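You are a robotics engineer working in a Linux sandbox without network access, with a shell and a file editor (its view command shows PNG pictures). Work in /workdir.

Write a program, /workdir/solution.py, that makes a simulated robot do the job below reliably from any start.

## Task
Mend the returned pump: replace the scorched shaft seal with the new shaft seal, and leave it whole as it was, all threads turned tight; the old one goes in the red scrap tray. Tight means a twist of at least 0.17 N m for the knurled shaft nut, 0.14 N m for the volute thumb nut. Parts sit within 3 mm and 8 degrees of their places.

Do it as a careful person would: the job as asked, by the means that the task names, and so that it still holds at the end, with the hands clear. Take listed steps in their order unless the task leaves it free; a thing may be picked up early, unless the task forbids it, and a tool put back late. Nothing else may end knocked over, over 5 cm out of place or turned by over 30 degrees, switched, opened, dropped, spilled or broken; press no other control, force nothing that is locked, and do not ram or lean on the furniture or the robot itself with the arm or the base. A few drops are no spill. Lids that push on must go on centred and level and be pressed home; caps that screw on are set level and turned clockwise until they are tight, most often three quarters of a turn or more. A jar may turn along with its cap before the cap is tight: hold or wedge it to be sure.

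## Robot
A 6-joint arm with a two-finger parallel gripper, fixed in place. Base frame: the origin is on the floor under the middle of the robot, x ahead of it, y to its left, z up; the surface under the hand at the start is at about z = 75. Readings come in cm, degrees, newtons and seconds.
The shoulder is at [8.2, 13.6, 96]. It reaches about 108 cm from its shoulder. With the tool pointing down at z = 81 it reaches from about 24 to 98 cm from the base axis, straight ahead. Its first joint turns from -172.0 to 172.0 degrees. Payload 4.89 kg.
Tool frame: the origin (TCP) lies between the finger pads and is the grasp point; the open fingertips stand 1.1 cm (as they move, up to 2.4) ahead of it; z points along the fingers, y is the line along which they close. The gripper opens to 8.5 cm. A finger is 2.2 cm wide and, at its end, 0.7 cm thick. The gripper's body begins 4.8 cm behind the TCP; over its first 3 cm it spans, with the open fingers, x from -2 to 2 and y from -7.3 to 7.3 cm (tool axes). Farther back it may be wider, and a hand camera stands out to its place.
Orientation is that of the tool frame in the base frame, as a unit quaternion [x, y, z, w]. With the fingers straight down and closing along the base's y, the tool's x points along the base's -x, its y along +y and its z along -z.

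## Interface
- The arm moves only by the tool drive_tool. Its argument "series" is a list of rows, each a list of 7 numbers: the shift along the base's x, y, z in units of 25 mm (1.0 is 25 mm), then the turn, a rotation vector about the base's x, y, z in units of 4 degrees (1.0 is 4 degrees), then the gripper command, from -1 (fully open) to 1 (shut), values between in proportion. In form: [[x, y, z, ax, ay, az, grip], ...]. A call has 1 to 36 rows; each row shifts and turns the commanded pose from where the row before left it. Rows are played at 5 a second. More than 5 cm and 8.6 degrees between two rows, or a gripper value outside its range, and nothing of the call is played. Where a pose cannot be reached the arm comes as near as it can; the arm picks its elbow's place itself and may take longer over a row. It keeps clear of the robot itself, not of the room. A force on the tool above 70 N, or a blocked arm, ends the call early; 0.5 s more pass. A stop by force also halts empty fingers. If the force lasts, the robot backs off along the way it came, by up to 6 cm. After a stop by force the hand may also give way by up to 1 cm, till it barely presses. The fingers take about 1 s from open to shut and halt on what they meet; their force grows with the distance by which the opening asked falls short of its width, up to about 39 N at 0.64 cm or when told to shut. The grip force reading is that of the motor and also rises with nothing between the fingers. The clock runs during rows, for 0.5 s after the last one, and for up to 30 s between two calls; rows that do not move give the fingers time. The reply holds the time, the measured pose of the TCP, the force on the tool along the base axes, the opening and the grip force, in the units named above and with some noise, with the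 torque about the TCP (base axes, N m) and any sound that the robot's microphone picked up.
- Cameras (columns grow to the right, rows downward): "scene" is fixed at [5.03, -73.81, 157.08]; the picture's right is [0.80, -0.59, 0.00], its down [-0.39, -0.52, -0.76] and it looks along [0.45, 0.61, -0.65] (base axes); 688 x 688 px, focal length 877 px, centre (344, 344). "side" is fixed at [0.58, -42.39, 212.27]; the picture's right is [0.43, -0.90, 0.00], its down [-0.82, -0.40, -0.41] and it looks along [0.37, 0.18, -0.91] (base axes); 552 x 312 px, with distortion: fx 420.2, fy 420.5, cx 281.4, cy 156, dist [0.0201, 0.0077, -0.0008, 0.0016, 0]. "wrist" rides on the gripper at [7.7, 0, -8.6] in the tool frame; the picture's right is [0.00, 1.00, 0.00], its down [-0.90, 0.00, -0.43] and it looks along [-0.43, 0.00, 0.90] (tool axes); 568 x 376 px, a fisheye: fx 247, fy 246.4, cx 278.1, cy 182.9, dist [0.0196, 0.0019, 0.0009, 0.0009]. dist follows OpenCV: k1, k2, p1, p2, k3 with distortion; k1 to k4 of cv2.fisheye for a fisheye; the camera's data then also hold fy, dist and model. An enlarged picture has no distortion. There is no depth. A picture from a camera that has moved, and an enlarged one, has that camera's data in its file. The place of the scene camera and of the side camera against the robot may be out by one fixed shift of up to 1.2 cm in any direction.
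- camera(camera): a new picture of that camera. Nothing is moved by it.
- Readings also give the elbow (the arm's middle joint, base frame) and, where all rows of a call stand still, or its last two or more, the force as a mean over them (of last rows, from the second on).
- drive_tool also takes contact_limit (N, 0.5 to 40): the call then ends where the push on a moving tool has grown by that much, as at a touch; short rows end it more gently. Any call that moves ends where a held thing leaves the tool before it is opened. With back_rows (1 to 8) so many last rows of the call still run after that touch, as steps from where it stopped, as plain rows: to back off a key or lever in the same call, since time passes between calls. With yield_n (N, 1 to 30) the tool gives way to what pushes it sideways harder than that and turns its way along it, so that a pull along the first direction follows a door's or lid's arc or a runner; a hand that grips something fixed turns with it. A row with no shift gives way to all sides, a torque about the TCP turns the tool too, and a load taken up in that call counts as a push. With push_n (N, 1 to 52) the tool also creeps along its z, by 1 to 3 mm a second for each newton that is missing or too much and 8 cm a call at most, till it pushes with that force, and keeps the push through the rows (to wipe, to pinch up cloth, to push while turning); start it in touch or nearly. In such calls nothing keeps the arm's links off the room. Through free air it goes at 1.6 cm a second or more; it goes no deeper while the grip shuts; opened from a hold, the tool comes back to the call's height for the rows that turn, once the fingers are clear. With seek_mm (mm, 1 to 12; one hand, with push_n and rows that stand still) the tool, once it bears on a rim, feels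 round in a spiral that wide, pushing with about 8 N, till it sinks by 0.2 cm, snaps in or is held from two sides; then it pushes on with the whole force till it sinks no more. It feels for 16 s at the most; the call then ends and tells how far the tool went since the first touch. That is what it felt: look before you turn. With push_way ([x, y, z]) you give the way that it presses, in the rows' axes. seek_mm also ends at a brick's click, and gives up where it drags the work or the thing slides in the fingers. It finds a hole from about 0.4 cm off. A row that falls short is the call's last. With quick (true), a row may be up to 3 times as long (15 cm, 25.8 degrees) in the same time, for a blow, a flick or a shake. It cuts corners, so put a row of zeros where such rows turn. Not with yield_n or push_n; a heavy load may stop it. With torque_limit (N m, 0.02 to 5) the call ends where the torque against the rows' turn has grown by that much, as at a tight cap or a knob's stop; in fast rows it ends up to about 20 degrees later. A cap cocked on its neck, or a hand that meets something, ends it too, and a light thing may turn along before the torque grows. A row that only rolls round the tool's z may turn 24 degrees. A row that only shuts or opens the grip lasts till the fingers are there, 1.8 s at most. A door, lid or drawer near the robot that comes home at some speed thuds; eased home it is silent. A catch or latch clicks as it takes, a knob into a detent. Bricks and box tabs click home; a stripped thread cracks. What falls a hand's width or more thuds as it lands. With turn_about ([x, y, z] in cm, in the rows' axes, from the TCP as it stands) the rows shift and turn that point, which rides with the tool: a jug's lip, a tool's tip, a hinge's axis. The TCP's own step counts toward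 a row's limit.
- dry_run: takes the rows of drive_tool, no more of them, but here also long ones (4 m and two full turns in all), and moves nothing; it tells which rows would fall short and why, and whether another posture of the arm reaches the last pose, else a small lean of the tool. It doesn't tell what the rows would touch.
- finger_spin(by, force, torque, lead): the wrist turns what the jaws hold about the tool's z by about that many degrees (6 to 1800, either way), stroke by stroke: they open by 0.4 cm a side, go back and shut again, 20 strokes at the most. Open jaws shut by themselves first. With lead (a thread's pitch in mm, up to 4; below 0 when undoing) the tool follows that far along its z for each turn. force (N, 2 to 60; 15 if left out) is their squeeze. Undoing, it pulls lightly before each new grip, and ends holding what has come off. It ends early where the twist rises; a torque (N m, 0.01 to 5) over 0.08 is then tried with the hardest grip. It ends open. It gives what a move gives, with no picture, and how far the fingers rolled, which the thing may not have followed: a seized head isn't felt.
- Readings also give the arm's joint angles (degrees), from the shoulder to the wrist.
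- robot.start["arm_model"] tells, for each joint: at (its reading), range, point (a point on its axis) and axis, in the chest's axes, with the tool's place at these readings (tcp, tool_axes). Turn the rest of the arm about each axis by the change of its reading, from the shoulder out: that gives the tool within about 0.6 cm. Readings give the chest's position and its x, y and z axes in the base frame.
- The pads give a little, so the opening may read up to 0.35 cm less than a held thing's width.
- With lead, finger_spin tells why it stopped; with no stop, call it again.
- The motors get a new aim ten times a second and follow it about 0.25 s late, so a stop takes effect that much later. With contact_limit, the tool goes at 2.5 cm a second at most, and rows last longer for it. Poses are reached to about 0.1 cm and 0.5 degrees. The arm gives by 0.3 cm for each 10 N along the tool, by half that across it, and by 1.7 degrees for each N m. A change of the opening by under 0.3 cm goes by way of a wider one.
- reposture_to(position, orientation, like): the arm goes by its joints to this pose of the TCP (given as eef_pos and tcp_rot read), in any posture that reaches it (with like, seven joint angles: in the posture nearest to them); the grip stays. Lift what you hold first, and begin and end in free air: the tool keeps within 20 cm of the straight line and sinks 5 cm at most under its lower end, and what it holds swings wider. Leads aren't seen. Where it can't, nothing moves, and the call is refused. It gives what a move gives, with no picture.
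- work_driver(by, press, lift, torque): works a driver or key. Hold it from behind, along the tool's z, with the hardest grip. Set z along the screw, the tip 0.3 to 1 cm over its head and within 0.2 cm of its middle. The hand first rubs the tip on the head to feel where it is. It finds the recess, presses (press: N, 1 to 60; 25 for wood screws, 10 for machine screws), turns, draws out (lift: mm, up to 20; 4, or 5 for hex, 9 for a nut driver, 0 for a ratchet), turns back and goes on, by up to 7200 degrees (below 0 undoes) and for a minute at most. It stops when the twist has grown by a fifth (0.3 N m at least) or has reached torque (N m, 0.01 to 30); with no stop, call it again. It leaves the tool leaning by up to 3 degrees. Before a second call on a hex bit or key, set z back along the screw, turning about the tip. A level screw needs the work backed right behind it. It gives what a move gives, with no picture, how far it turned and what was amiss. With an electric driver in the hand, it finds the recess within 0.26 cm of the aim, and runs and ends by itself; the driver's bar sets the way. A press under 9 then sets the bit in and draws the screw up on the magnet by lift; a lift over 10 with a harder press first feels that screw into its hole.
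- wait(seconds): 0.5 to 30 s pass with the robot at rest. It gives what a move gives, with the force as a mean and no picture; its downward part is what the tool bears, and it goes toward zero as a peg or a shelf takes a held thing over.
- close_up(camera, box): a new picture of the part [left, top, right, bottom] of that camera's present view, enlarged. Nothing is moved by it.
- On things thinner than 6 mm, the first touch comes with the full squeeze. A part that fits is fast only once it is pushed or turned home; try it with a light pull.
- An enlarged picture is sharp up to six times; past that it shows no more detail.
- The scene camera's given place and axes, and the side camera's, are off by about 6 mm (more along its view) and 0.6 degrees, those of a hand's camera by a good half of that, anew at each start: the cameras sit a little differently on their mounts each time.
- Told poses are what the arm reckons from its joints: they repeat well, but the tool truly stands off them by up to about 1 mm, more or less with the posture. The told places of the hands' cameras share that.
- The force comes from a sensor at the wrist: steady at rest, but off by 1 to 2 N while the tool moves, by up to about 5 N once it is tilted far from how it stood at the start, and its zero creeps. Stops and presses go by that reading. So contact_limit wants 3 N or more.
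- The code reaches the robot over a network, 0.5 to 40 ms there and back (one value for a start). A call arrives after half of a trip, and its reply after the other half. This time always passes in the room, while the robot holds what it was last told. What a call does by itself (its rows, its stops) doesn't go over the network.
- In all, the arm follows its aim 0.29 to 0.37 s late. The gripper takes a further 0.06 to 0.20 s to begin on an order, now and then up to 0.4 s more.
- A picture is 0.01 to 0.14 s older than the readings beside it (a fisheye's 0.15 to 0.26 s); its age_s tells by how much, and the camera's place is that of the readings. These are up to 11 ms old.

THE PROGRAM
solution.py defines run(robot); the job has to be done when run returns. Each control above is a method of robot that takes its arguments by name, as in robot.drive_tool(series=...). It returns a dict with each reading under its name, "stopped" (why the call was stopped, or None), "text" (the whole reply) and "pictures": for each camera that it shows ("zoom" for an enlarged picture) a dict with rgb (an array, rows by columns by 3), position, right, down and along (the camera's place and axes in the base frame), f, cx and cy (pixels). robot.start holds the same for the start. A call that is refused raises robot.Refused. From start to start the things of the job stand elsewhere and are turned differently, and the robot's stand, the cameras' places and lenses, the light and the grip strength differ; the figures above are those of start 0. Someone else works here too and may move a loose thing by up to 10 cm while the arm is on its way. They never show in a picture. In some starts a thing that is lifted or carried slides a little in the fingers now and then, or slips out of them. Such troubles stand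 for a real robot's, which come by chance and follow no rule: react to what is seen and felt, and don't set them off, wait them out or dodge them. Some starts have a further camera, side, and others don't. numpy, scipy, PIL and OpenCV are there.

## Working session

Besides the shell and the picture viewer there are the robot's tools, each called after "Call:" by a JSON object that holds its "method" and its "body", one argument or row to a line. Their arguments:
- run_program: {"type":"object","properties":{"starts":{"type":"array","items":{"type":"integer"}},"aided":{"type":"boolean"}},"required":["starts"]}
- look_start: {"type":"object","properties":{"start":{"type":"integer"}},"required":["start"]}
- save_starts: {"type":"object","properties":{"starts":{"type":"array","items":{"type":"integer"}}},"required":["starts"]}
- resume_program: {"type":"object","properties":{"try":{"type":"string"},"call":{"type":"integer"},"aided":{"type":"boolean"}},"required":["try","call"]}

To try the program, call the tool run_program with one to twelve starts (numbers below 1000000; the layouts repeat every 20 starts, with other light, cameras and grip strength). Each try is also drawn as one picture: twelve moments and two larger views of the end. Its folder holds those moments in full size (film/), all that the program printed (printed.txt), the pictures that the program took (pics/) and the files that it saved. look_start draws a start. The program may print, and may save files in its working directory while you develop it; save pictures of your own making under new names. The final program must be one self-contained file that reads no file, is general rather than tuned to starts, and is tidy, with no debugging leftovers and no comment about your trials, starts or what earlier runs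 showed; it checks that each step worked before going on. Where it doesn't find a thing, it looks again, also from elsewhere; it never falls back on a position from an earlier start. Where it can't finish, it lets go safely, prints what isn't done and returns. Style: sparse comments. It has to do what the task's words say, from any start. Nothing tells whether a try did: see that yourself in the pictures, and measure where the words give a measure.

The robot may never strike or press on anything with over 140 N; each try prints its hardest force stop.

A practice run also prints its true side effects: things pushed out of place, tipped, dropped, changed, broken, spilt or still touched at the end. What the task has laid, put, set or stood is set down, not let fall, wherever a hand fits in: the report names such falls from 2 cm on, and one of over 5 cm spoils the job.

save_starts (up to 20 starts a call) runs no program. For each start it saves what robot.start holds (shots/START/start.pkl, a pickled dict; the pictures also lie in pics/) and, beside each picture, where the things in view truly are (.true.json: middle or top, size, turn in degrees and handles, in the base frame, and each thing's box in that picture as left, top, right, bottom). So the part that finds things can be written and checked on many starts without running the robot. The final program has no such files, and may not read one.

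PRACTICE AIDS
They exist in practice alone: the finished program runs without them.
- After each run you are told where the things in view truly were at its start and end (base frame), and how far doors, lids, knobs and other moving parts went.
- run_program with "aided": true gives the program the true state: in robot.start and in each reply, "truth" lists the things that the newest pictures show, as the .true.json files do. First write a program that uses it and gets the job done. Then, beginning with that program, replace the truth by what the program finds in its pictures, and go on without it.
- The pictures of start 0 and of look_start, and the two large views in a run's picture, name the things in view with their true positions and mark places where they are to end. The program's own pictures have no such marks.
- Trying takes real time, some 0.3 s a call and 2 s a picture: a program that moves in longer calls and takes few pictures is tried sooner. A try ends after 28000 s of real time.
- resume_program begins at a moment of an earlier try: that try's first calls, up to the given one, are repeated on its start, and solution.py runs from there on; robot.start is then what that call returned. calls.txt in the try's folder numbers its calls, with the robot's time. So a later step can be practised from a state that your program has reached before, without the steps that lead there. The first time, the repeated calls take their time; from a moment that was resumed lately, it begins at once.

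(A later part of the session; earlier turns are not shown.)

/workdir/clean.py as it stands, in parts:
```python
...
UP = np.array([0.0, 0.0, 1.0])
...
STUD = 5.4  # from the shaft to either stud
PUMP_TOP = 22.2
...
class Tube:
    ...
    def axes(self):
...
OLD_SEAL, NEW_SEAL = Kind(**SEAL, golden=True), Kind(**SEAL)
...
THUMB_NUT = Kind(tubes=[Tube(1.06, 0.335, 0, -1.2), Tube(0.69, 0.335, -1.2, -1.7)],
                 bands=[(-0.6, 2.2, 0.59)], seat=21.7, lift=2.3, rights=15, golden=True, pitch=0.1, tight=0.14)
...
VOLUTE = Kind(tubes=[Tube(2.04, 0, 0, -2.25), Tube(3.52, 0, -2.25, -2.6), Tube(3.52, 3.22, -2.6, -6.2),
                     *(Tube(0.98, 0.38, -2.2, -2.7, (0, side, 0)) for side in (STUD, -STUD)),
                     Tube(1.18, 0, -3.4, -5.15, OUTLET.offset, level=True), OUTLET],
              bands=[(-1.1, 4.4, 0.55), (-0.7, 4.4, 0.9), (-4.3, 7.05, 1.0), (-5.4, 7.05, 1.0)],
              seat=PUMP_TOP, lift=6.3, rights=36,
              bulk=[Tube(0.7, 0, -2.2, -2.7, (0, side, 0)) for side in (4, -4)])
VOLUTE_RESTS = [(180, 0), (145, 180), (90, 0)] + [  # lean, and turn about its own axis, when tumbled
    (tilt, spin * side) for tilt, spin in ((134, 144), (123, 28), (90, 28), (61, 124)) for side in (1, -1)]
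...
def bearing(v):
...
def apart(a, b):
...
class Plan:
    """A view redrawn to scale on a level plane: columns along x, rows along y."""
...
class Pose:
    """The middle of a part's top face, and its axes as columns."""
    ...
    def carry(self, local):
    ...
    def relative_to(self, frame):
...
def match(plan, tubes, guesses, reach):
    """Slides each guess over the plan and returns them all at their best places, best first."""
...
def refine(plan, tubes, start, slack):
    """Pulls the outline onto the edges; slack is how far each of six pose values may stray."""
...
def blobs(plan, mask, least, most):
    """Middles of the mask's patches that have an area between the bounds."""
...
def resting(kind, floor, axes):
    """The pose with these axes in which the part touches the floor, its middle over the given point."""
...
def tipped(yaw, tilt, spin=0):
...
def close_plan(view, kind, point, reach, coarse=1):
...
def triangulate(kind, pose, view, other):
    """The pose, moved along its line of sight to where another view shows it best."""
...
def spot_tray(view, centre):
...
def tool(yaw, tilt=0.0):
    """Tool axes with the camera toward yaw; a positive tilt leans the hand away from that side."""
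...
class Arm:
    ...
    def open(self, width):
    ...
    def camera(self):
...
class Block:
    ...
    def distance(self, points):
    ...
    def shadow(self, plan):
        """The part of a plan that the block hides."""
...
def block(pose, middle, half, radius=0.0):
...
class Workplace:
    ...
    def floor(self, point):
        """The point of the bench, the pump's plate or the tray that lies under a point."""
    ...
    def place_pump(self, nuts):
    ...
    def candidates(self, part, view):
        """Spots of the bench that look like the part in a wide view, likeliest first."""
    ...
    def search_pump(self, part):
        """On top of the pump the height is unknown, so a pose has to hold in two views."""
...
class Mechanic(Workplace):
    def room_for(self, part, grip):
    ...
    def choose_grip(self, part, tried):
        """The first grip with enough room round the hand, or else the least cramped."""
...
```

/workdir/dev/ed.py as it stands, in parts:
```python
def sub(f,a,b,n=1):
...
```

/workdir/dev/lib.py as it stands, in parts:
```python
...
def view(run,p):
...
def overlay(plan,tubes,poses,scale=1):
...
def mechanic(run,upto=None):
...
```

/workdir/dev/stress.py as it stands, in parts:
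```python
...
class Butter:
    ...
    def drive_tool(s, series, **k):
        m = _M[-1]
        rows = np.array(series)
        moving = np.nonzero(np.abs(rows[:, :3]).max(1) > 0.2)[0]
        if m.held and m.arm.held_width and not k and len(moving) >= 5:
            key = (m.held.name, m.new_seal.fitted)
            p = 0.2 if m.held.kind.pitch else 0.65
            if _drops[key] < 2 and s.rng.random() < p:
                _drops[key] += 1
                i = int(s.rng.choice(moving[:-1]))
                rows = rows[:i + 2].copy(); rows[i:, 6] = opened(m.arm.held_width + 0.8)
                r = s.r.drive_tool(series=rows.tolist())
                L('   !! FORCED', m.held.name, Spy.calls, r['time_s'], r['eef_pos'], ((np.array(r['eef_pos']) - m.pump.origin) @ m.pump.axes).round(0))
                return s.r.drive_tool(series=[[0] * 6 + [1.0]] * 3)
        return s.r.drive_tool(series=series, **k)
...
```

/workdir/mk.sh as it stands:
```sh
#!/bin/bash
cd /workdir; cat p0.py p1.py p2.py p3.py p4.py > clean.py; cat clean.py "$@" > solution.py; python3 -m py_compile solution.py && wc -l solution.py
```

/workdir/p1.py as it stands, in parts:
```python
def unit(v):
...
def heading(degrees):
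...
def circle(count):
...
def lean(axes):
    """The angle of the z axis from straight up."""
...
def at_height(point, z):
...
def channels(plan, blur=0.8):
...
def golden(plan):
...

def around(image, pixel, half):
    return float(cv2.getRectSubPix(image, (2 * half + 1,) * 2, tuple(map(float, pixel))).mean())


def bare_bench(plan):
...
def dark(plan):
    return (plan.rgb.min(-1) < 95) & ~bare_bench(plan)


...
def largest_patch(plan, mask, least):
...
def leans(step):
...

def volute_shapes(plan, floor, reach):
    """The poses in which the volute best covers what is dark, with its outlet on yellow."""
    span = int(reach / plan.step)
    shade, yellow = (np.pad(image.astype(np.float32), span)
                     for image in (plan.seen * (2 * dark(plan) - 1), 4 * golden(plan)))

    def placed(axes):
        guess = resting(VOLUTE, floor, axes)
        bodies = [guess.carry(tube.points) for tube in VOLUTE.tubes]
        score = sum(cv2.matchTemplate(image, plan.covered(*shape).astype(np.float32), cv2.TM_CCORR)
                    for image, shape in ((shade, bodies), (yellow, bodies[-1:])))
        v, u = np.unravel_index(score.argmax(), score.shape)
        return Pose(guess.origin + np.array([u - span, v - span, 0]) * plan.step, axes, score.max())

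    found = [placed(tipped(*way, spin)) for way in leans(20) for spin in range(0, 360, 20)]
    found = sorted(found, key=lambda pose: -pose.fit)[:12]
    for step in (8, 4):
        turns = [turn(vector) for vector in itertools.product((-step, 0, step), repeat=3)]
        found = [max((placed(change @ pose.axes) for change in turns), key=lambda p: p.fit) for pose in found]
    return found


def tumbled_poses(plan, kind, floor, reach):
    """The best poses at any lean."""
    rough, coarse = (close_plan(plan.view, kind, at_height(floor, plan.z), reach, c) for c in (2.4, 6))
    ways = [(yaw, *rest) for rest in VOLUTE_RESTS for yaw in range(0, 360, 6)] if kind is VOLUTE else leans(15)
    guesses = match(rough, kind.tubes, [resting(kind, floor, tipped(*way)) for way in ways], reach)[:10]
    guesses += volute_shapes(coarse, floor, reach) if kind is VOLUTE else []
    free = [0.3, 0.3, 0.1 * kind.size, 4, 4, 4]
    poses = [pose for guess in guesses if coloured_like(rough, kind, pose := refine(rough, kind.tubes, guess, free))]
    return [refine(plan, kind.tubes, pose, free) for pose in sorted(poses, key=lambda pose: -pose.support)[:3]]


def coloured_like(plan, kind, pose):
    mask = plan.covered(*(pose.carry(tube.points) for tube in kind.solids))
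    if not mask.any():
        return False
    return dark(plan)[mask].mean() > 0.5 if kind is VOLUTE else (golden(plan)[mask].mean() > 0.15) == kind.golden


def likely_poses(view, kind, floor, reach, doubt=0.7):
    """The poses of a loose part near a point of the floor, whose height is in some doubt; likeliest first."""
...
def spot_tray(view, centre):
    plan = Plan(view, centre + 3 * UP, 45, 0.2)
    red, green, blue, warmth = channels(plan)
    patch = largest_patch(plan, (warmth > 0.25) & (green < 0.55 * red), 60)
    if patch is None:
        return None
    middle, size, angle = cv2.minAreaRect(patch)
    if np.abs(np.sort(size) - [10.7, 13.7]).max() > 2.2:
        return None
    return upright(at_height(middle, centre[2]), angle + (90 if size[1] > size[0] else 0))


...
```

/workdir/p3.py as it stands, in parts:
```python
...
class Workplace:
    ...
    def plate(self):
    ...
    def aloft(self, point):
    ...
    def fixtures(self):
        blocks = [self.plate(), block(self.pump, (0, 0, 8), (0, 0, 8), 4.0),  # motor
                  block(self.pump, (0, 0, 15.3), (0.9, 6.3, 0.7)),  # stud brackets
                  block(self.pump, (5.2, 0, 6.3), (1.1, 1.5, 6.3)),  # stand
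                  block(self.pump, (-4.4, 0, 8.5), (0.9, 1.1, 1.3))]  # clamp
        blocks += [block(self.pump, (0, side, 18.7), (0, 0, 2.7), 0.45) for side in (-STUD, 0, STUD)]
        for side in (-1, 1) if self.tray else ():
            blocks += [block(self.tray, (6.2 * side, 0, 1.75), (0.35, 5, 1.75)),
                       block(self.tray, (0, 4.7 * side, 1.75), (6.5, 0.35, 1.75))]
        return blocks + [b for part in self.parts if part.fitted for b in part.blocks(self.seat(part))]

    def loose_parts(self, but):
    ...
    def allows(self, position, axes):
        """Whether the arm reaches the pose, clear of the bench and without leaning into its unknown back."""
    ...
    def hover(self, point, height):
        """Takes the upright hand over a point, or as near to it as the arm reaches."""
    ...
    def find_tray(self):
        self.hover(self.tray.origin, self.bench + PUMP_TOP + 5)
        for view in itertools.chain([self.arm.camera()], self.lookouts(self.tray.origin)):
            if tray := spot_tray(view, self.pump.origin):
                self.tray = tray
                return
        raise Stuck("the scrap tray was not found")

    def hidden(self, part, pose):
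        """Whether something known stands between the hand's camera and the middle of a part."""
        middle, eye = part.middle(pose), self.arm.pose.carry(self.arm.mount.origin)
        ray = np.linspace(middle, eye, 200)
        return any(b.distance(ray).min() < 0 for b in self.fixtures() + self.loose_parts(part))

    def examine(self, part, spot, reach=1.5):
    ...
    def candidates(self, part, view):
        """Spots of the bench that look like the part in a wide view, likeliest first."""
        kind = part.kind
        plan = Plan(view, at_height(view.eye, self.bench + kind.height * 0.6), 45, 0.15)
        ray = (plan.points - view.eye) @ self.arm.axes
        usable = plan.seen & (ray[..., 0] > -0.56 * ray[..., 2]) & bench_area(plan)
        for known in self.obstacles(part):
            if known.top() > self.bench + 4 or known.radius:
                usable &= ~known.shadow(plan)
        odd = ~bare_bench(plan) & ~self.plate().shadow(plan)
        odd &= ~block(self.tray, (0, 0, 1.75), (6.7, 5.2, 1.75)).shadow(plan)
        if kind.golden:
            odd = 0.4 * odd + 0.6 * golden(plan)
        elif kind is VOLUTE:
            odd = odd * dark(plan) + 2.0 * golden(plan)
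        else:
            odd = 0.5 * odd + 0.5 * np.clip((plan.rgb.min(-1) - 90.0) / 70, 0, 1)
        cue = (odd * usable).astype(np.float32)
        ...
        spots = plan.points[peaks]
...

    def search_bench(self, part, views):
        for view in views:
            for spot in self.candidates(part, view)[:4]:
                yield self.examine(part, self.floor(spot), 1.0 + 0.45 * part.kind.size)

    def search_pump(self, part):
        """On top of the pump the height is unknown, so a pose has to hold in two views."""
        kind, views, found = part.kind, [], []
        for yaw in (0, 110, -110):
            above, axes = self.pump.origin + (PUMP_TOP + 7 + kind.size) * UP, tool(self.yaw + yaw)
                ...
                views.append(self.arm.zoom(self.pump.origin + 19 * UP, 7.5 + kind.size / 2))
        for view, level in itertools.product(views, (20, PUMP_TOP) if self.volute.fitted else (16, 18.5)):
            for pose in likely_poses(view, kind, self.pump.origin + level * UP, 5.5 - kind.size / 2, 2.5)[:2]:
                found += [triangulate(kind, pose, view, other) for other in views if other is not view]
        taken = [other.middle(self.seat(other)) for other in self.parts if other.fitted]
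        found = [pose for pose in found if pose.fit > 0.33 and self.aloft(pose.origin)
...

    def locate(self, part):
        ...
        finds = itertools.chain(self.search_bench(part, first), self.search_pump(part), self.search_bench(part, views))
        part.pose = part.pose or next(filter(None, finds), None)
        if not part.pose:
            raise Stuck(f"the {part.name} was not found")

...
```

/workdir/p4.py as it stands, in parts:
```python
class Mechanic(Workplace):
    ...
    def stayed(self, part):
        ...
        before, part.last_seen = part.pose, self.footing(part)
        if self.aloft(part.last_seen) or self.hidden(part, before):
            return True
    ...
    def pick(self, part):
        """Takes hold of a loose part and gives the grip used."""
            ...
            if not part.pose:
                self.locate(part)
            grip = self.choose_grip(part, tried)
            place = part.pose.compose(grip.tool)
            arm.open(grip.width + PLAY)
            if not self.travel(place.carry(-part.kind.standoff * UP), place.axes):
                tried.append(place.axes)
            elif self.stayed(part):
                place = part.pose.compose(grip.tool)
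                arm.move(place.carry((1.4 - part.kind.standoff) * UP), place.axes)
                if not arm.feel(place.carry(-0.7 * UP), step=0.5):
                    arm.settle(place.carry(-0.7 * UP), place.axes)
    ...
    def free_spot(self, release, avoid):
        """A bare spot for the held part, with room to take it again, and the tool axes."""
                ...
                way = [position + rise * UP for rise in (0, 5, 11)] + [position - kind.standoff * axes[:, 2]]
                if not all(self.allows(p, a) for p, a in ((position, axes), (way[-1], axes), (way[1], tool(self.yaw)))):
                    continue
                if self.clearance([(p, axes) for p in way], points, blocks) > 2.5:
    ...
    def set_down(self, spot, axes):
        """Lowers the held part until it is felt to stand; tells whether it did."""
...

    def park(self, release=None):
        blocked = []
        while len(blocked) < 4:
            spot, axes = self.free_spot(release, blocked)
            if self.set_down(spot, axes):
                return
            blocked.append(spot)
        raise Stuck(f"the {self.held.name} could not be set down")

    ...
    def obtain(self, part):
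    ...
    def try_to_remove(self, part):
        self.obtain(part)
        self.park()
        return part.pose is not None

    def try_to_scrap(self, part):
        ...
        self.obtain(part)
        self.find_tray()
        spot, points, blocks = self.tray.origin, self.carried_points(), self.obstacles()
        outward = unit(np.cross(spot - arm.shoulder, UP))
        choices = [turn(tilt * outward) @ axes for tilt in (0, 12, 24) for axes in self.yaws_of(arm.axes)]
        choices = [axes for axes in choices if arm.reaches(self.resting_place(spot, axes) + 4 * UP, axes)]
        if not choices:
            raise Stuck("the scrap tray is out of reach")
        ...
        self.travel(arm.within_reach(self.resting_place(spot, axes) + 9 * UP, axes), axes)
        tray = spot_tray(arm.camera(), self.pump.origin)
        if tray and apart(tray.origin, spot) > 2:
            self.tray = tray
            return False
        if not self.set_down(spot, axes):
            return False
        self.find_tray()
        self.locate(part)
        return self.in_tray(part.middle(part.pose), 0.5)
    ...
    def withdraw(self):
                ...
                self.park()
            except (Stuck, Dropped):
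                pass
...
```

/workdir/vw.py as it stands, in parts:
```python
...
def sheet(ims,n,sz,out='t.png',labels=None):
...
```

View /workdir/dev/t.png

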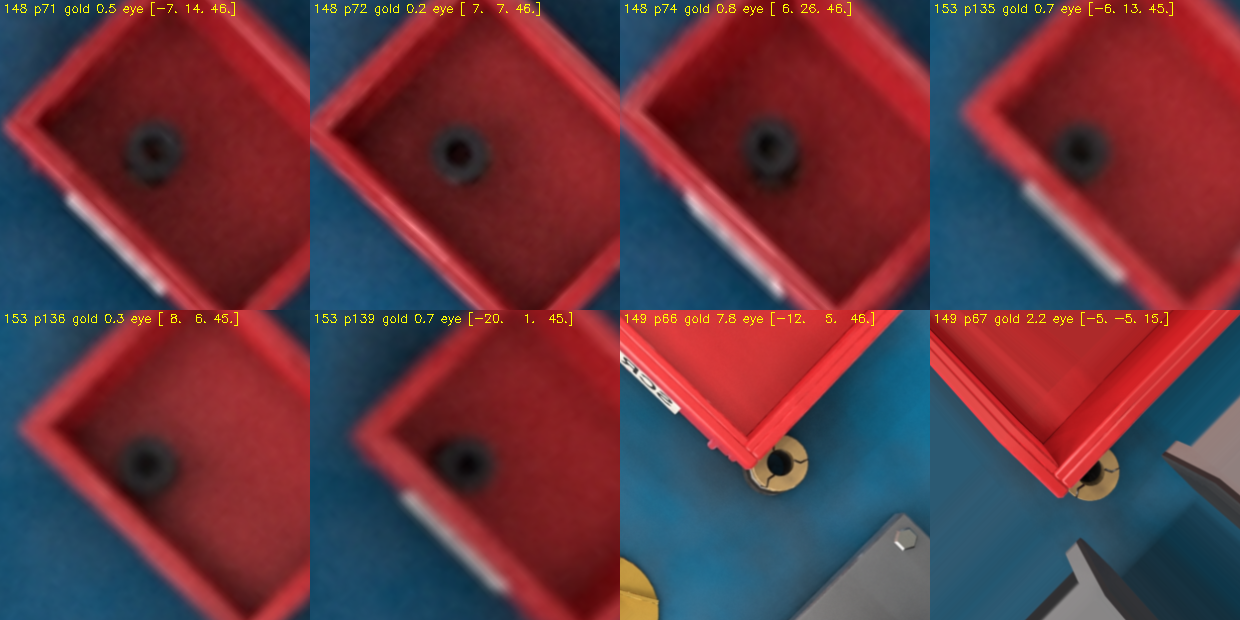

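```bash
cd /workdir && for s in 142 144 147; do echo == $s; tac runs/024_start$s/log.txt | awk '{print} /FORCED volute/{exit}' | tac | sed 's/  */ /g' | cut -c1-170 | head -14; done; echo == 146; tac runs/024_start146/log.txt | awk '{print} /FORCED shaft/{exit}' | tac | sed 's/  */ /g' | cut -c1-170 | head -24
```

```text
== 142
 !! FORCED volute 150 266.6 [32.9, -52.97, 105.98] [-1. 9. 31.]
 set_down [[ 45.88 -36.02 74.97] R(135,0)] RAISED Dropped 
 try_to_remove [volute] RAISED Dropped 
 [281 c159 p29] on_post [volute] -> None 
 [285 c162 p31] examine [volute [ 33.31 -55.48 75.97] 3.8710000000000004] -> None 
 [318 c165 p33] examine [volute [ 33.41 -50.85 74.97] 3.8710000000000004] -> None 
 [318 c166 p34] examine [volute [ 40.61 -58.65 74.97] 3.8710000000000004] -> None 
 [403 c175 p39] examine [volute [ 35.17 -64.87 74.97] 3.8710000000000004] -> None 
 [433 c178 p41] examine [volute [ 33.3 -51.25 74.97] 3.8710000000000004] -> None 
 [462 c181 p43] examine [volute [ 21.26 -54.31 74.97] 3.8710000000000004] -> None 
 [492 c184 p45] examine [volute [ 39.14 -44.67 74.97] 3.8710000000000004] -> None 
 [492 c185 p46] examine [volute [ 49.34 -48.42 74.97] 3.8710000000000004] -> None 
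 [535 c188 p48] examine [volute [ 33.12 -43.14 74.97] 3.8710000000000004] -> None 
 [535 c189 p49] examine [volute [ 40.47 -49.89 74.97] 3.8710000000000004] -> P([ 38.08 -48.08 76.41] z=[-0.74 -0.4 -0.55] yaw=-13.2 fit=0.43) 
== 144
 !! FORCED volute 708 1311.9 [21.45, -58.54, 105.87] [-0. 2. 31.]
 insert [volute] RAISED Dropped 
 try_to_fit [volute] RAISED Dropped 
 [1327 c717 p144] on_post [volute] -> None 
 [1331 c720 p146] examine [volute [ 30.92 -53.46 74.95] 3.8710000000000004] -> None 
 [1364 c723 p148] examine [volute [ 31.55 -58.11 74.95] 3.8710000000000004] -> None 
 [1364 c724 p149] examine [volute [ 23.9 -55.26 75.95] 3.8710000000000004] -> None 
 [1471 c733 p154] examine [volute [ 25.88 -51.11 74.95] 3.8710000000000004] -> None 
 [1507 c738 p157] examine [volute [ 29.08 -47.42 74.95] 3.8710000000000004] -> None 
 [1507 c739 p158] examine [volute [ 39.43 -45.47 74.95] 3.8710000000000004] -> None 
 [1566 c742 p160] examine [volute [ 31.93 -43.91 74.95] 3.8710000000000004] -> None 
 [1566 c743 p161] examine [volute [ 24.43 -45.71 74.95] 3.8710000000000004] -> None 
 [1626 c746 p163] examine [volute [ 14.24 -54.83 74.95] 3.8710000000000004] -> None 
 [1626 c747 p164] examine [volute [ 5.99 -62.33 74.95] 3.8710000000000004] -> None 
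== 147
 !! FORCED volute 169 301.4 [27.97, -57.64, 105.88] [-1. 7. 31.]
 set_down [[ 40.93 -38.19 74.96] R(135,0)] RAISED Dropped 
 try_to_remove [volute] RAISED Dropped 
 [316 c178 p35] on_post [volute] -> None 
 [320 c181 p37] examine [volute [ 31.69 -59. 74.96] 3.8710000000000004] -> None 
 [340 c184 p39] examine [volute [ 37.4 -59.07 74.96] 3.8710000000000004] -> None 
 [408 c193 p44] examine [volute [ 32.21 -67.8 74.96] 3.8710000000000004] -> None 
 [437 c196 p46] examine [volute [ 29.84 -54.77 74.96] 3.8710000000000004] -> None 
 [466 c199 p48] examine [volute [ 22.03 -57.02 75.96] 3.8710000000000004] -> None 
 [466 c200 p49] examine [volute [ 12.73 -62.27 74.96] 3.8710000000000004] -> None 
 [520 c203 p51] examine [volute [ 46.13 -49.74 74.96] 3.8710000000000004] -> None 
 [520 c204 p52] examine [volute [ 35.18 -49.59 74.96] 3.8710000000000004] -> None 
 [560 c207 p54] examine [volute [ 31.87 -49.04 74.96] 3.8710000000000004] -> None 
 [560 c208 p55] examine [volute [ 37.72 -55.64 74.96] 3.8710000000000004] -> None 
== 146
 !! FORCED shaft nut 408 684.9 [20.51, -53.09, 102.12] [ 0. -0. 27.]
 !! 409 686.8 [20.52, -53.09, 102.12] ['heard: thud']
 insert [shaft nut] RAISED Dropped 
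 try_to_fit [shaft nut] RAISED Dropped 
 [698 c417 p79] on_post [shaft nut] -> None 
 [701 c420 p81] examine [shaft nut [ 11.67 -53.39 76.01] 1.504] -> P([ 11.25 -52.39 77.13] z=[-0.71 0.71 0. ] yaw=167.9 fit=0.55) 
 [701 c420 p81] locate [shaft nut] -> None 
 [701 c420 p81] choose_grip [shaft nut []] -> G(gain0 w2.4 ang90 o[-1.93 0.52 -0.6 ] relR(-45,0)) 
 [712 c423 p82] examine [shaft nut [ 11.85 -52.99 76.01]] -> P([ 11.53 -53.34 77.58] z=[-0.63 0.63 0.45] yaw=138.6 fit=0.58) 
 [712 c423 p82] stayed [shaft nut] -> False 
 [712 c423 p82] choose_grip [shaft nut []] -> G(gain1 w2.4 ang45 o[-1.44 -0.35 0.88] relR(0,45)) 
 [728 c427 p83] examine [shaft nut [ 12.07 -53.88 76.01]] -> P([ 11.53 -54.27 77.12] z=[ 0.69 0.69 -0.21] yaw=-93.2 fit=0.51) 
 [728 c427 p83] stayed [shaft nut] -> False 
 [728 c427 p83] choose_grip [shaft nut []] -> G(gain0 w2.4 ang112 o[-1.63 -0.3 -1.29] relR(-135,-11)) 
 [740 c430 p84] examine [shaft nut [ 10.95 -54.86 75.01]] -> None 
 [740 c430 p84] stayed [shaft nut] -> False 
 [750 c433 p86] examine [shaft nut [ 20.77 -44.32 76.01] 1.504] -> P([ 21.17 -44.96 77.13] z=[ 0.76 -0.65 0. ] yaw=-27.2 fit=0.46) 
 [750 c433 p86] locate [shaft nut] -> None 
 [750 c433 p86] choose_grip [shaft nut []] -> G(gain0 w2.4 ang98 o[-2.03 0.54 -0.73] relR(-39,7)) 
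 [765 c436 p87] examine [shaft nut [ 20.52 -44.4 76.01]] -> P([ 20.14 -43.73 76.14] z=[ 0.66 -0.67 -0.35] yaw=137.9 fit=0.52) 
 [765 c436 p87] stayed [shaft nut] -> False 
 [765 c436 p87] choose_grip [shaft nut []] -> G(gain1 w2.4 ang105 o[-1.61 0.88 -1.87] relR(0,-15)) 
 [780 c439 p88] examine [shaft nut [ 19.58 -43.16 75.01]] -> P([ 19.05 -43.84 76.89] z=[-0.62 0.62 -0.47] yaw=-46.5 fit=0.55) 
 [780 c439 p88] stayed [shaft nut] -> False 
```

```bash
cd /workdir/dev && cat > t15.py <<'E'
from lib import *
ims=[];labs=[]
for run,ps in (('024_start142',(29,30,35,36,37)),('024_start144',(144,150,151,152)),('024_start147',(35,40,41,42)),('024_start146',(81,82,83,84,87))):
    for p in ps:
        v=view(run,p); ims.append(v.rgb); labs.append(f'{run[-3:]} p{p}')
sheet(ims,6,250,labels=labs)
E
python3 t15.py
```

```text
(no output)
```

View /workdir/dev/t.png

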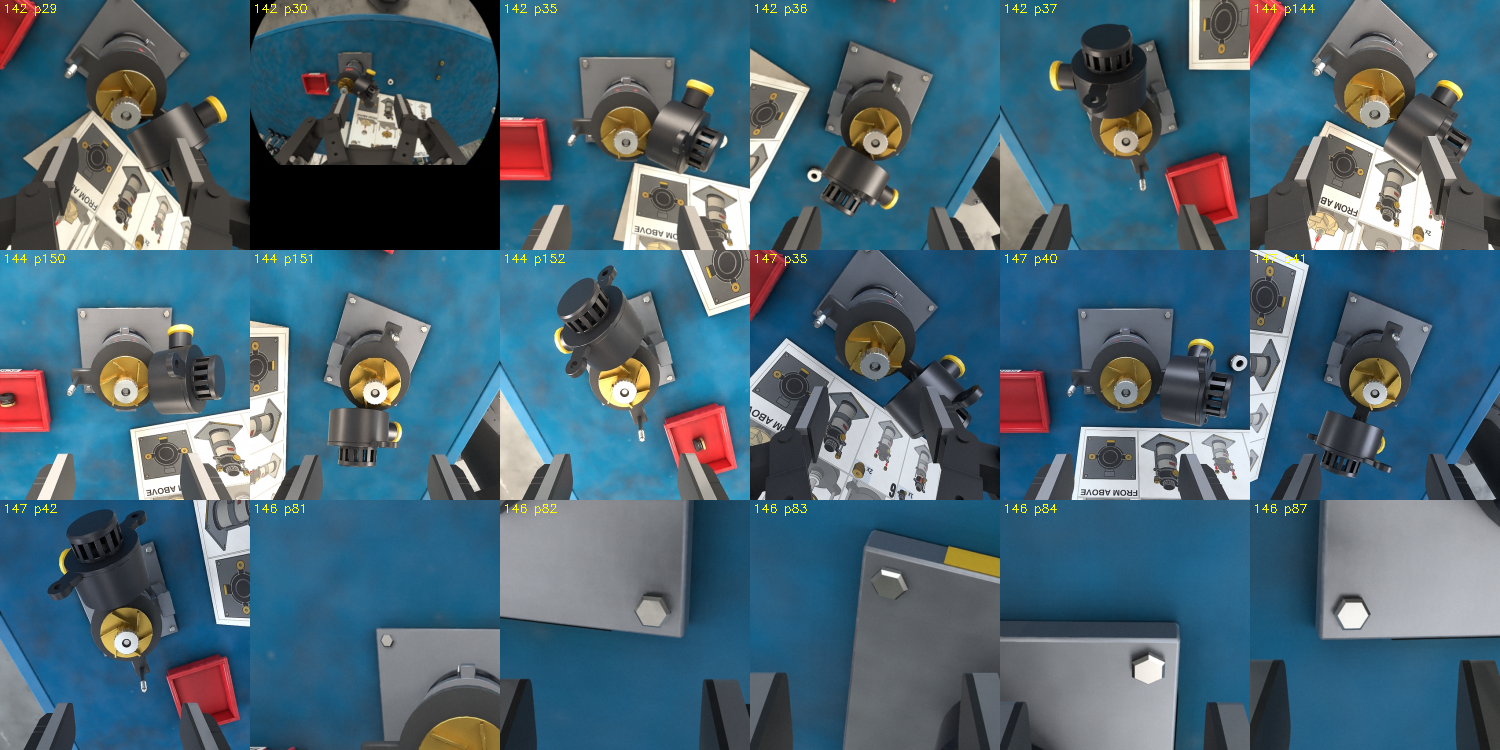

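```bash
cd /workdir/dev && cat > t16.py <<'E'
from lib import *
import time,multiprocessing as mp
cv2.setNumThreads(1)
def work(c):
    run,ps=c; m=mechanic(run); views=[view(run,p) for p in ps]; out=[]; kind=VOLUTE
    centre=m.pump.carry(np.array([0,7.5,14.5])); found=[]
    for v in views:
        t=time.time()
        rough=close_plan(v,kind,centre+4*UP,3,2.4); plan=close_plan(v,kind,centre+4*UP,3)
        b=bearing(m.pump.axes[:,1])
        ways=[(b+y,tl,s) for y in (-30,-15,0,15,30) for tl in (40,52,64,76) for s in range(0,360,15)]
        gs=match(rough,kind.tubes,[resting(kind,centre,tipped(*w)) for w in ways],3)[:10]
        free=[0.3,0.3,0.6,4,4,4]
        poses=sorted((refine(rough,kind.tubes,g,free) for g in gs),key=lambda p:-p.support)[:2]
        poses=[refine(plan,kind.tubes,p,free) for p in poses]
        p=max(poses,key=lambda p:p.support)
        tri=[triangulate(kind,p,v,o) for o in views if o is not v]
        r=p.relative_to(m.pump); e=Rotation.from_matrix(r.axes).as_euler('ZYZ',degrees=True)
        print(run[-3:],f'fit {p.fit:.2f} o{r.origin} e{e.round(0)} t{time.time()-t:.0f}',[(f'{q.fit:.2f}',q.relative_to(m.pump).origin) for q in tri])
        out.append((overlay(plan,kind.tubes,[p]),f'{run[-3:]} {p.fit:.2f}'))
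    return out
if __name__=='__main__':
    cs=[('024_start142',(35,36,37)),('024_start144',(150,151,152)),('024_start147',(40,41,42))]
    with mp.Pool(2) as P: r=sum(P.map(work,cs),[])
    sheet([x[0] for x in r],5,280,labels=[x[1] for x in r])
E
python3 t16.py
```

```text
144 fit 0.40 o[-1.11  9.24 20.27] e[ 104.   63. -130.] t10 [('0.43', array([-1.12,  9.2 , 20.52])), ('0.34', array([-1.13,  9.4 , 20.26]))]
144 fit 0.66 o[-1.17  9.33 20.2 ] e[ 108.   59. -128.] t13 [('0.63', array([-1.1 ,  9.27, 20.17])), ('0.63', array([-1.2 ,  9.27, 20.17]))]
144 fit 0.34 o[-1.1   9.29 21.25] e[ 105.   64. -132.] t11 [('0.42', array([-1.21,  9.3 , 20.3 ])), ('0.43', array([-1.13,  9.09, 20.73]))]
147 fit 0.52 o[ 0.7  10.49 20.47] e[  89.   64. -137.] t9 [('0.51', array([ 0.71, 10.56, 20.21])), ('0.54', array([ 0.63, 10.47, 20.51]))]
147 fit 0.50 o[ 0.73 10.58 20.17] e[  88.   64. -136.] t9 [('0.52', array([ 0.7 , 10.49, 20.47])), ('0.53', array([ 0.64, 10.47, 20.52]))]
147 fit 0.53 o[ 0.63 10.47 20.5 ] e[  89.   64. -137.] t9 [('0.52', array([ 0.69, 10.49, 20.48])), ('0.51', array([ 0.62, 10.42, 20.42]))]
142 fit 0.46 o[ 1.44  9.04 20.47] e[ 72.  59. -94.] t13 [('0.46', array([ 1.44,  9.18, 20.16])), ('0.43', array([ 1.46,  9.12, 19.76]))]
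142 fit 0.47 o[ 1.54  9.28 19.74] e[  72.   65. -101.] t13 [('0.43', array([ 1.58,  9.13, 19.93])), ('0.45', array([ 1.46,  9.18, 19.81]))]
142 fit 0.54 o[ 1.38  9.08 20.07] e[  74.   59. -101.] t14 [('0.54', array([ 1.4 ,  9.12, 20.29])), ('0.50', array([ 1.36,  9.16, 20.2 ]))]
```

View /workdir/dev/t.png

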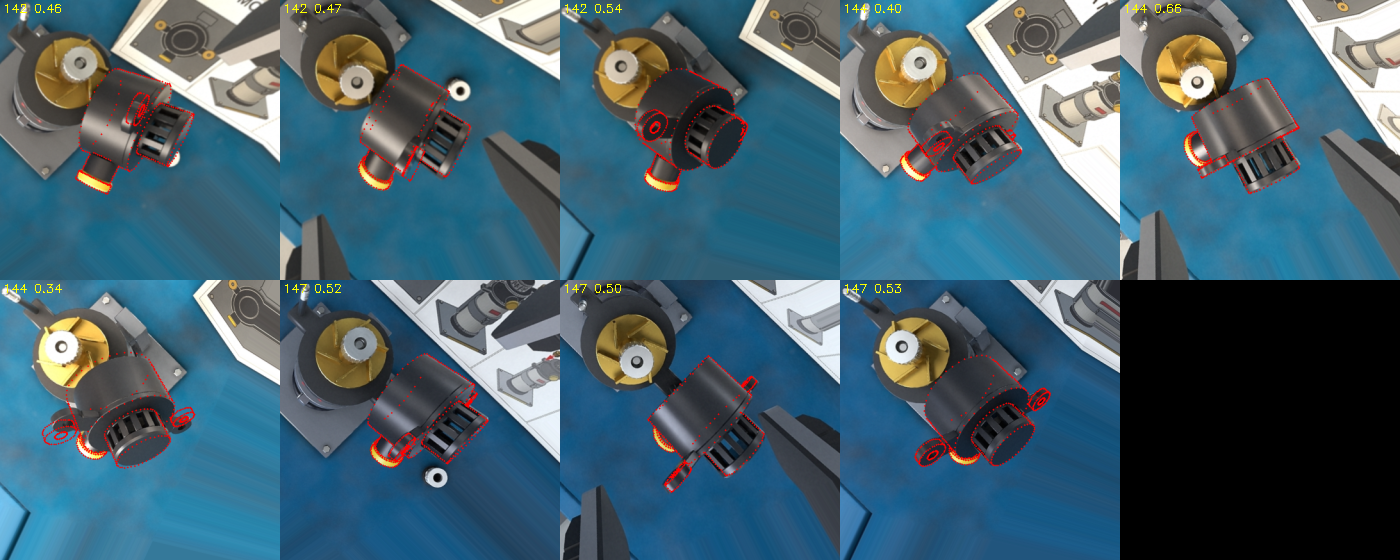

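```bash
cd /workdir && cat > dev/fits.py <<'E'
import glob,re,sys,collections,numpy as np
S=collections.defaultdict(list)
for f in sorted(glob.glob('/workdir/runs/02[1-9]*/log.txt')):
    run=f.split('/')[-2]; last={}
    for l in open(f):
        m=re.search(r'examine \[(.*?) \[.*?\] ([\d.]+)\] -> P.*z=\[(.*?)\].*fit=([\d.]+)',l)
        if m and m[2] not in('1.5',) and 'set_down' not in l: last[m[1]]=(float(m[4]),float(m[3].split()[2]))
        if 'set_down' in l: last={k:v for k,v in last.items() if k=='new seal'}
        m=re.search(r'stayed \[(.*?)\] -> (\w+)',l)
        if m and m[1] in last:
            fit,z=last.pop(m[1]); S[(m[1].split(' ',1)[-1] if 'thumb' in m[1] else m[1],m[2],run[:3]=='024')].append(f'{fit*100:.0f}'+('' if z>0.98 else 'i' if z<-0.98 else 't'))
for k in sorted(S): print(k,' '.join(sorted(S[k]))[:230])
E
python3 dev/fits.py
```

```text
('impeller', 'False', False) 46t 62t 63t 63t 64t 64t 65t 65t 69t
('impeller', 'True', False) 73 74 74i
('impeller', 'True', True) 44t 58t 68 70 70i 72 72i 72t 73 73 74 75 75i 76 79 79 80
('new seal', 'True', False) 53 61 64 65 65 66 66 68 76
('new seal', 'True', True) 44t 53t 59 60i 61 62t 63 64 66 67 72 81 83 83
('scorched seal', 'False', True) 45t 49 49 49 50 50 50 51 51
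('scorched seal', 'True', False) 65 65 66
('scorched seal', 'True', True) 54t 55 63 67 67 69
('shaft nut', 'False', False) 45t 45t 54t 55t 64
('shaft nut', 'False', True) 46t 55t 59t 59t 60t
('shaft nut', 'True', False) 54t 61i 65i 74
('shaft nut', 'True', True) 69
('thumb nut', 'False', True) 61t 64
('thumb nut', 'True', False) 59t 61i 64i 65 67 69 69 72 72
('thumb nut', 'True', True) 48t 51t 63 64 64 69 72
('volute', 'False', False) 44t 46i 46t 47t 48i 50i 51t 52i 54i 55t
('volute', 'False', True) 40t 42t 43t 43t 43t 43t 43t 43t 44t 44t 44t 44t
('volute', 'True', False) 43t 44t 48t 52 54 56 57 57 58
('volute', 'True', True) 48t 48t 49t 51i 55 56 56 58 58 58t 62t 64 65 66
```

```bash
cd /workdir && ls runs/023_start136; grep -il "side effects" runs/023_start136/* 2>/dev/null; grep -A8 "left the" runs/023_start136/log.txt | sed 's/  */ /g' | cut -c1-150 | head -12; cd dev; cat > t17.py <<'E'
from lib import *
import os
for run in sorted(os.listdir('../runs')):
    if not run.startswith(('021','022','024')): continue
    m=mechanic(run)
    if m.pump is None: continue
    ls=open(f'../runs/{run}/log.txt').readlines()
    for i,l in enumerate(ls):
        if 'try_to_scrap' in l and 'True' in l:
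            p=[int(re.search(r' p(\d+)\]',k)[1]) for k in ls[:i] if 'look_in_hand' in k][-1]
            v=view(run,p-1); t=spot_tray(v,m.pump.origin)
            print(run,p,v.rgb.shape,(v.eye-m.tray.origin).round(0),t and (t.origin-m.tray.origin))
# bolts
for run,p in (('024_start142',35),('024_start144',150),('024_start147',40),('024_start147',41),('024_start147',42),('024_start144',151)):
    m=mechanic(run); v=view(run,p); pl=Plan(v,m.pump.origin+1.4*UP,11,0.05)
    b=blobs(pl,pl.rgb.min(-1)>150,0.3,2)
    print([((x-m.pump.origin)@m.pump.axes)[:2] for x in b if 7<apart(x,m.pump.origin)<10])
E
python3 t17.py
```

```text
calls.txt
film
film.png
log.txt
moves.txt
pics
printed.txt
solution.py
 !! 336 573.9 [14.75, -77.2, 87.0] ['heard: thud', 'stopped in row 10: the held thing left the tool; the commanded pose is now the measured one']
 try_to_scrap [scorched seal] RAISED Dropped 
 [586 c344 p69] on_post [scorched seal] -> None 
 [590 c347 p71] examine [scorched seal [ 14.75 -77.35 75.43] 1.4515] -> P([ 14.76 -77.18 77.23] z=[0. 0. 1.] yaw=0.0 fit=0.65) 
 [590 c347 p71] locate [scorched seal] -> None 
 [590 c347 p71] choose_grip [scorched seal []] -> G(gain2 w2.6 ang0 o[-0. -0. 0.84] relR(135,0)) 
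 [598 c350 p72] examine [scorched seal [ 14.76 -77.18 75.43]] -> P([ 14.78 -77.24 77.23] z=[0. 0. 1.] yaw=0.0 fit=0.69) 
 [598 c350 p72] stayed [scorched seal] -> True 
 [606 c355 p73] look_in_hand [] -> None P([ 0.01 -0.02 0.87] z=[-0. -0. -1.] yaw=134.8 fit=0.56) TRUE d=[0.01 0.06 0.03] tilt=0
021_start101 42 (376, 568, 3) [-5.  6. 21.] [ 0.15 -0.15  0.  ]
021_start104 42 (376, 568, 3) [-5.  5. 20.] [ 0.05 -0.05  0.  ]
021_start105 42 (376, 568, 3) [-5.  5. 20.] [ 0.05 -0.05  0.  ]
021_start109 42 (376, 568, 3) [-6.  5. 21.] [ 0.05 -0.15  0.  ]
021_start111 42 (376, 568, 3) [-6.  6. 21.] [ 0.06 -0.03  0.  ]
021_start112 60 (376, 568, 3) [-5.  7. 36.] [ 0.05 -0.15  0.  ]
021_start113 42 (376, 568, 3) [-6.  6. 21.] [ 0.15 -0.25  0.  ]
021_start7 42 (376, 568, 3) [-5.  5. 20.] [ 0.05 -0.05  0.  ]
024_start141 70 (376, 568, 3) [-5.  6. 21.] [-0.  -0.2  0. ]
024_start143 63 (376, 568, 3) [-5.  5. 20.] [ 0.2 -0.2  0. ]
024_start144 102 (376, 568, 3) [-6.  6. 21.] [ 0.05 -0.05  0.  ]
024_start145 68 (376, 568, 3) [-5.  5. 21.] [ 0.1 -0.2  0. ]
024_start146 55 (376, 568, 3) [-5.  5. 20.] [ 0.05 -0.15  0.  ]
[array([-7.02, -0.89])]
[array([ 5.88, -6.72]), array([ 2.74, -7.28]), array([-2.88,  8.93])]
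[array([-7.  , -0.29])]
[array([-6.05, -6.74])]
[]
[array([ 6.13, -6.57]), array([ 6.96, -2.67]), array([6.13, 6.61])]
```

```bash
cd /workdir && cp p?.py bak/ && cat dev/ed.py && cat > dev/e8.py <<'E'
from ed import *
sub('p1.py','''def around(image''','''def reddish(plan):
    red, green, _, warmth = channels(plan)
    return (warmth > 0.25) & (green < 0.55 * red)


def around(image''')
sub('p1.py','''    return (plan.rgb.min(-1) < 95) & ~bare_bench(plan)
''','''    return (plan.rgb.min(-1) < 95) & ~bare_bench(plan) & ~reddish(plan)
''')
sub('p1.py','''    red, green, blue, warmth = channels(plan)
    patch = largest_patch(plan, (warmth > 0.25) & (green < 0.55 * red), 60)
''','''    patch = largest_patch(plan, reddish(plan), 60)
''')
sub('p1.py','''def tumbled_poses(plan, kind, floor, reach):
    """The best poses at any lean."""
    rough, coarse = (close_plan(plan.view, kind, at_height(floor, plan.z), reach, c) for c in (2.4, 6))
    ways = [(yaw, *rest) for rest in VOLUTE_RESTS for yaw in range(0, 360, 6)] if kind is VOLUTE else leans(15)
    guesses = match(rough, kind.tubes, [resting(kind, floor, tipped(*way)) for way in ways], reach)[:10]
    guesses += volute_shapes(coarse, floor, reach) if kind is VOLUTE else []
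    free = [0.3, 0.3, 0.1 * kind.size, 4, 4, 4]
    poses = [pose for guess in guesses if coloured_like(rough, kind, pose := refine(rough, kind.tubes, guess, free))]
    return [refine(plan, kind.tubes, pose, free) for pose in sorted(poses, key=lambda pose: -pose.support)[:3]]
''','''def leaning_poses(view, kind, floor, reach, ways, hints=()):
    """The best poses near those that the ways of leaning and the hints suggest."""
    rough, plan = (close_plan(view, kind, floor + 0.7 * kind.height * UP, reach, coarse) for coarse in (2.4, 1))
    guesses = match(rough, kind.tubes, [resting(kind, floor, tipped(*way)) for way in ways], reach)[:10]
    free = [0.3, 0.3, 0.1 * kind.size, 4, 4, 4]
    poses = [refine(rough, kind.tubes, guess, free) for guess in (*guesses, *hints)]
    poses = sorted((pose for pose in poses if coloured_like(rough, kind, pose)), key=lambda pose: -pose.support)
    return [refine(plan, kind.tubes, pose, free) for pose in poses[:3]]


def tumbled_poses(view, kind, floor, reach):
    if kind is not VOLUTE:
        return leaning_poses(view, kind, floor, reach, leans(15))
    ways = [(yaw, *rest) for rest in VOLUTE_RESTS for yaw in range(0, 360, 6)]
    return leaning_poses(view, kind, floor, reach, ways, volute_shapes(view, floor, reach))


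def hanging_poses(view, stud, outward):
    """The best poses of the volute as it hangs on a stud like a hat on a peg."""
    ways = itertools.product(outward + np.arange(-45, 46, 15), (45, 58, 70), range(0, 360, 15))
    return leaning_poses(view, VOLUTE, stud + 2 * heading(outward) + 14.5 * UP, 3, ways)
''')
sub('p1.py','''def volute_shapes(plan, floor, reach):
    """The poses in which the volute best covers what is dark, with its outlet on yellow."""
''','''def volute_shapes(view, floor, reach):
    """The poses in which the volute best covers what is dark, with its outlet on yellow."""
    plan = close_plan(view, VOLUTE, floor + 0.7 * VOLUTE.height * UP, reach, 6)
''')
sub('p1.py','tumbled_poses(plan, kind, floor, reach)\n                  if','tumbled_poses(view, kind, floor, reach)\n                  if')
sub('p1.py','''    return dark(plan)[mask].mean() > 0.5 if kind is VOLUTE else (golden(plan)[mask].mean() > 0.15) == kind.golden
''','''    from_below = unit(plan.view.eye - pose.origin) @ pose.axes[:, 2] < -0.6
    if kind is VOLUTE or (from_below and kind in (OLD_SEAL, NEW_SEAL)):
        return dark(plan)[mask].mean() > 0.5
    return (golden(plan)[mask].mean() > 0.15) == kind.golden
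''')
sub('p3.py','''        for side in (-1, 1) if self.tray else ():
''','''        blocks += [block(self.pump, (*bolt, 1.2), (0, 0, 1.2), 0.7) for bolt in itertools.product((-6, 6), (-6.6, 6.6))]
        for side in (-1, 1) if self.tray else ():
''')
sub('p3.py','''        self.hover(self.tray.origin, self.bench + PUMP_TOP + 5)
        for view in itertools.chain''','''        for view in itertools.chain''')
sub('p3.py','''    def hidden(self, part, pose):
        """Whether something known stands between the hand's camera and the middle of a part."""
        middle, eye = part.middle(pose), self.arm.pose.carry(self.arm.mount.origin)
        ray = np.linspace(middle, eye, 200)
        return any(b.distance(ray).min() < 0 for b in self.fixtures() + self.loose_parts(part))
''','''    def hidden(self, part, pose, spread=0.0):
        """Whether something known stands between the hand's camera and the middle of a part, or points round it."""
        rays = np.linspace(part.middle(pose) + spread * circle(6), self.arm.pose.carry(self.arm.mount.origin), 200)
        return any(b.distance(rays).min() < 0 for b in self.fixtures() + self.loose_parts(part))
''')
sub('p3.py','''        odd = ~bare_bench(plan) & ~self.plate().shadow(plan)
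        odd &= ~block(self.tray, (0, 0, 1.75), (6.7, 5.2, 1.75)).shadow(plan)
''','''        odd = ~(bare_bench(plan) | reddish(plan) | self.plate().shadow(plan))
''')
sub('p3.py','''        for view, level in itertools.product(views, (20, PUMP_TOP) if self.volute.fitted else (16, 18.5)):
            for pose in likely_poses(view, kind, self.pump.origin + level * UP, 5.5 - kind.size / 2, 2.5)[:2]:
                found += [triangulate(kind, pose, view, other) for other in views if other is not view]
''','''        for view in views:
            poses = []
            for level in (20, PUMP_TOP) if self.volute.fitted else (16, 18.5):
                poses += likely_poses(view, kind, self.pump.origin + level * UP, 5.5 - kind.size / 2, 2.5)[:2]
            for nut in self.thumb_nuts if kind is VOLUTE else ():
                poses += hanging_poses(view, at_height(nut.post, self.bench), bearing(nut.post - self.pump.origin))[:1]
            found += [triangulate(kind, pose, view, other) for pose in poses for other in views if other is not view]
''')
sub('p3.py','''        part.pose = part.pose or next(filter(None, finds), None)
        if not part.pose:
''','''        for pose in filter(None, finds) if not part.pose else ():
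            part.pose = max(part.pose or pose, pose, key=lambda p: p.fit + 0.1 * self.aloft(p.origin))
            if pose.fit > 0.47 or self.aloft(pose.origin):
                break
        if not part.pose:
''')
sub('p4.py','self.hidden(part, before):','self.hidden(part, before, 0.8):')
sub('p4.py','''        self.locate(part)
        for _ in range(8):
            grip = self.pick(part)
            if grip.gain == 2:
                return
            self.park(grip.release)
''','''        self.locate(part)
        awkward = []
        for _ in range(8):
            grip = self.pick(part)
            if grip.gain == 2:
                return
            if grip.gain == 0:
                awkward.append(part.last_seen)
            self.park(grip.release, awkward)
''')
sub('p4.py','''    def park(self, release=None):
        blocked = []
        while len(blocked) < 4:
            spot, axes = self.free_spot(release, blocked)
            if self.set_down(spot, axes):
                return
            blocked.append(spot)
''','''    def park(self, release=None, avoid=()):
        for _ in range(4):
            spot, axes = self.free_spot(release, avoid)
            if self.set_down(spot, axes):
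                return
            avoid = [*avoid, spot]
''')
sub('p4.py','''                if not all(self.allows(p, a) for p, a in ((position, axes), (way[-1], axes), (way[1], tool(self.yaw)))):
''','''                again = spot + (kind.height + kind.over - 0.5) * UP, tool(self.yaw)
                if not all(self.allows(*pose) for pose in ((position, axes), (way[-1], axes), again)):
''')
sub('p4.py','''        self.obtain(part)
        self.find_tray()
        spot, points''','''        self.obtain(part)
        spot, points''')
sub('p4.py','''        tray = spot_tray(arm.camera(), self.pump.origin)
        if tray and apart(tray.origin, spot) > 2:
            self.tray = tray
            return False
        if not self.set_down(spot, axes):
            return False
        self.find_tray()
''','''        self.find_tray()
        if apart(self.tray.origin, spot) > 1.5 or not self.set_down(spot, axes):
            return False
        self.hover(spot, self.bench + PUMP_TOP + 5)
        self.find_tray()
''')
sub('p4.py','except (Stuck, Dropped):','except (Stuck, Dropped, arm.robot.Refused):')
E
cd dev && python3 e8.py; cd .. && ./mk.sh
```

```text
def sub(f,a,b,n=1):
    s=open(f).read(); assert s.count(a)>=1,(f,a); assert n==0 or s.count(a)==n,(f,a,s.count(a)); open(f,'w').write(s.replace(a,b))
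def cut(f,a,b,new):
    s=open(f).read(); i=s.index(a); j=s.index(b,i) if b else len(s); open(f,'w').write(s[:i]+new+s[j:])
1529 solution.pyTraceback (most recent call last):
  File "/workdir/dev/e8.py", line 2, in <module>
    sub('p1.py','''def around(image''','''def reddish(plan):
    ~~~^^^^^^^^^^^^^^^^^^^^^^^^^^^^^^^^^^^^^^^^^^^^^^^^^^^^^
        red, green, _, warmth = channels(plan)
        ^^^^^^^^^^^^^^^^^^^^^^^^^^^^^^^^^^^^^^
    ...<2 lines>...
    
    
    def around(image''')
    ^^^^^^^^^^^^^^^^^^^^
  File "/workdir/dev/ed.py", line 2, in sub
    s=open(f).read(); assert s.count(a)>=1,(f,a); assert n==0 or s.count(a)==n,(f,a,s.count(a)); open(f,'w').write(s.replace(a,b))
      ~~~~^^^
FileNotFoundError: [Errno 2] No such file or directory: 'p1.py'
```

```bash
cd /workdir && python3 dev/e8.py && ./mk.sh && cd dev && cat > t18.py <<'E'
from lib import *
import time,multiprocessing as mp
cv2.setNumThreads(1)
def setup(run,upto,v):
    m=mechanic(run,upto); m.place_pump([m.pump.carry(np.array([0,s*STUD,THUMB_NUT.seat])) for s in (1,-1)])
    for p in m.parts: p.fitted=p.fitted and not p.pose
    at(m,v); return m
def at(m,v):
    axes=v.axes@m.arm.mount.axes.T if 'model' in v.picture else tool(m.yaw)
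    m.arm.axes=axes; m.arm.position=v.eye-axes@m.arm.mount.origin; m.arm.pose=Pose(m.arm.position,axes)
def a(_):
    for run,c,ps,true in (('024_start148',334,(71,72),[12.8,-77.4,76.3]),('024_start153',512,(135,136),[22,-73.2,76.3])):
        for p in ps:
            v=view(run,p); m=setup(run,c,v); m.old_seal.fitted=False; m.old_seal.pose=None; m.old_seal.last_seen=m.tray.origin
            print(run,p,[(s-true)[:2].round(0) for s in m.candidates(m.old_seal,v)[:4]])
            print('   ',[(q.origin-true,lean(q.axes),round(q.fit,2)) for q in likely_poses(v,OLD_SEAL,m.floor(np.array(true)),1.5)[:2]])
def b(c):
    run,upto,ps=c; vs=[view(run,p) for p in ps]; m=setup(run,upto,vs[0]); m.volute.fitted=False; m.volute.pose=None
    it=iter(vs); m.travel=lambda *a:True; m.arm.zoom=lambda *a:next(it); m.arm.reaches_=m.arm.reaches; m.arm.reaches=lambda *a:True
    t=time.time(); p=next(m.search_pump(m.volute)); m.arm.reaches=m.arm.reaches_
    print(run,f'{time.time()-t:.0f}s',p and (p.relative_to(m.pump).origin,lean(p.axes),p.fit))
    m.volute.pose=p; t=time.time(); g=m.choose_grip(m.volute,[]); A=p.axes@g.tool.axes
    print(f'   gain{g.gain} w{g.width} slant{180-lean(A):.0f} camz{A[2,0]:.2f} jawz{A[2,1]:.2f} rel{np.degrees(np.arcsin(g.release[2,0])):.0f} up',(g.release@g.tool.axes.T)[2],g.tool.origin,'room',m.room_for(m.volute,g),f'{time.time()-t:.0f}s')
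if __name__=='__main__':
    a(0)
    with mp.Pool(2) as P: P.map(b,[('024_start142',150,(35,36,37)),('024_start144',708,(150,151,152)),('024_start147',169,(40,41,42))],1)
E
python3 t18.py
```

```text
1554 solution.py
024_start148 71 [array([-0., -0.]), array([-1.,  5.]), array([-3.,  3.])]
    []
024_start148 72 [array([-0.,  0.]), array([26., -6.])]
    []
024_start153 135 [array([-0., -0.]), array([1., 5.])]
    []
024_start153 136 [array([-0., -0.]), array([31.,  4.]), array([37.,  1.])]
    []
024_start142 157s (array([ 1.38,  9.08, 20.09]), np.float64(59.03980055283057), np.float64(0.5388669567370737))
   gain2 w4.4 slant59 camz0.28 jawz-0.81 rel0 up [0. 0. 1.] [-0.  -0.   0.5] room 0.8935771410850605 0s
024_start147 127s (array([ 0.68, 10.49, 20.48]), np.float64(63.96512694525041), np.float64(0.5182085560431148))
   gain2 w4.4 slant64 camz-0.26 jawz-0.86 rel0 up [0. 0. 1.] [-0.  -0.   0.5] room 2.3692442992385416 0s
```

```bash
cd /workdir && sed -i 's/if _drops\[key\] < 2 and/if _drops[key] < 1 and/; s/p = 0.2 if m.held.kind.pitch else 0.65/p = 0.45 if m.held.kind.pitch else 0.7/' dev/stress.py && ./mk.sh dev/tail.py dev/stress.py
```

```text
1665 solution.py
```

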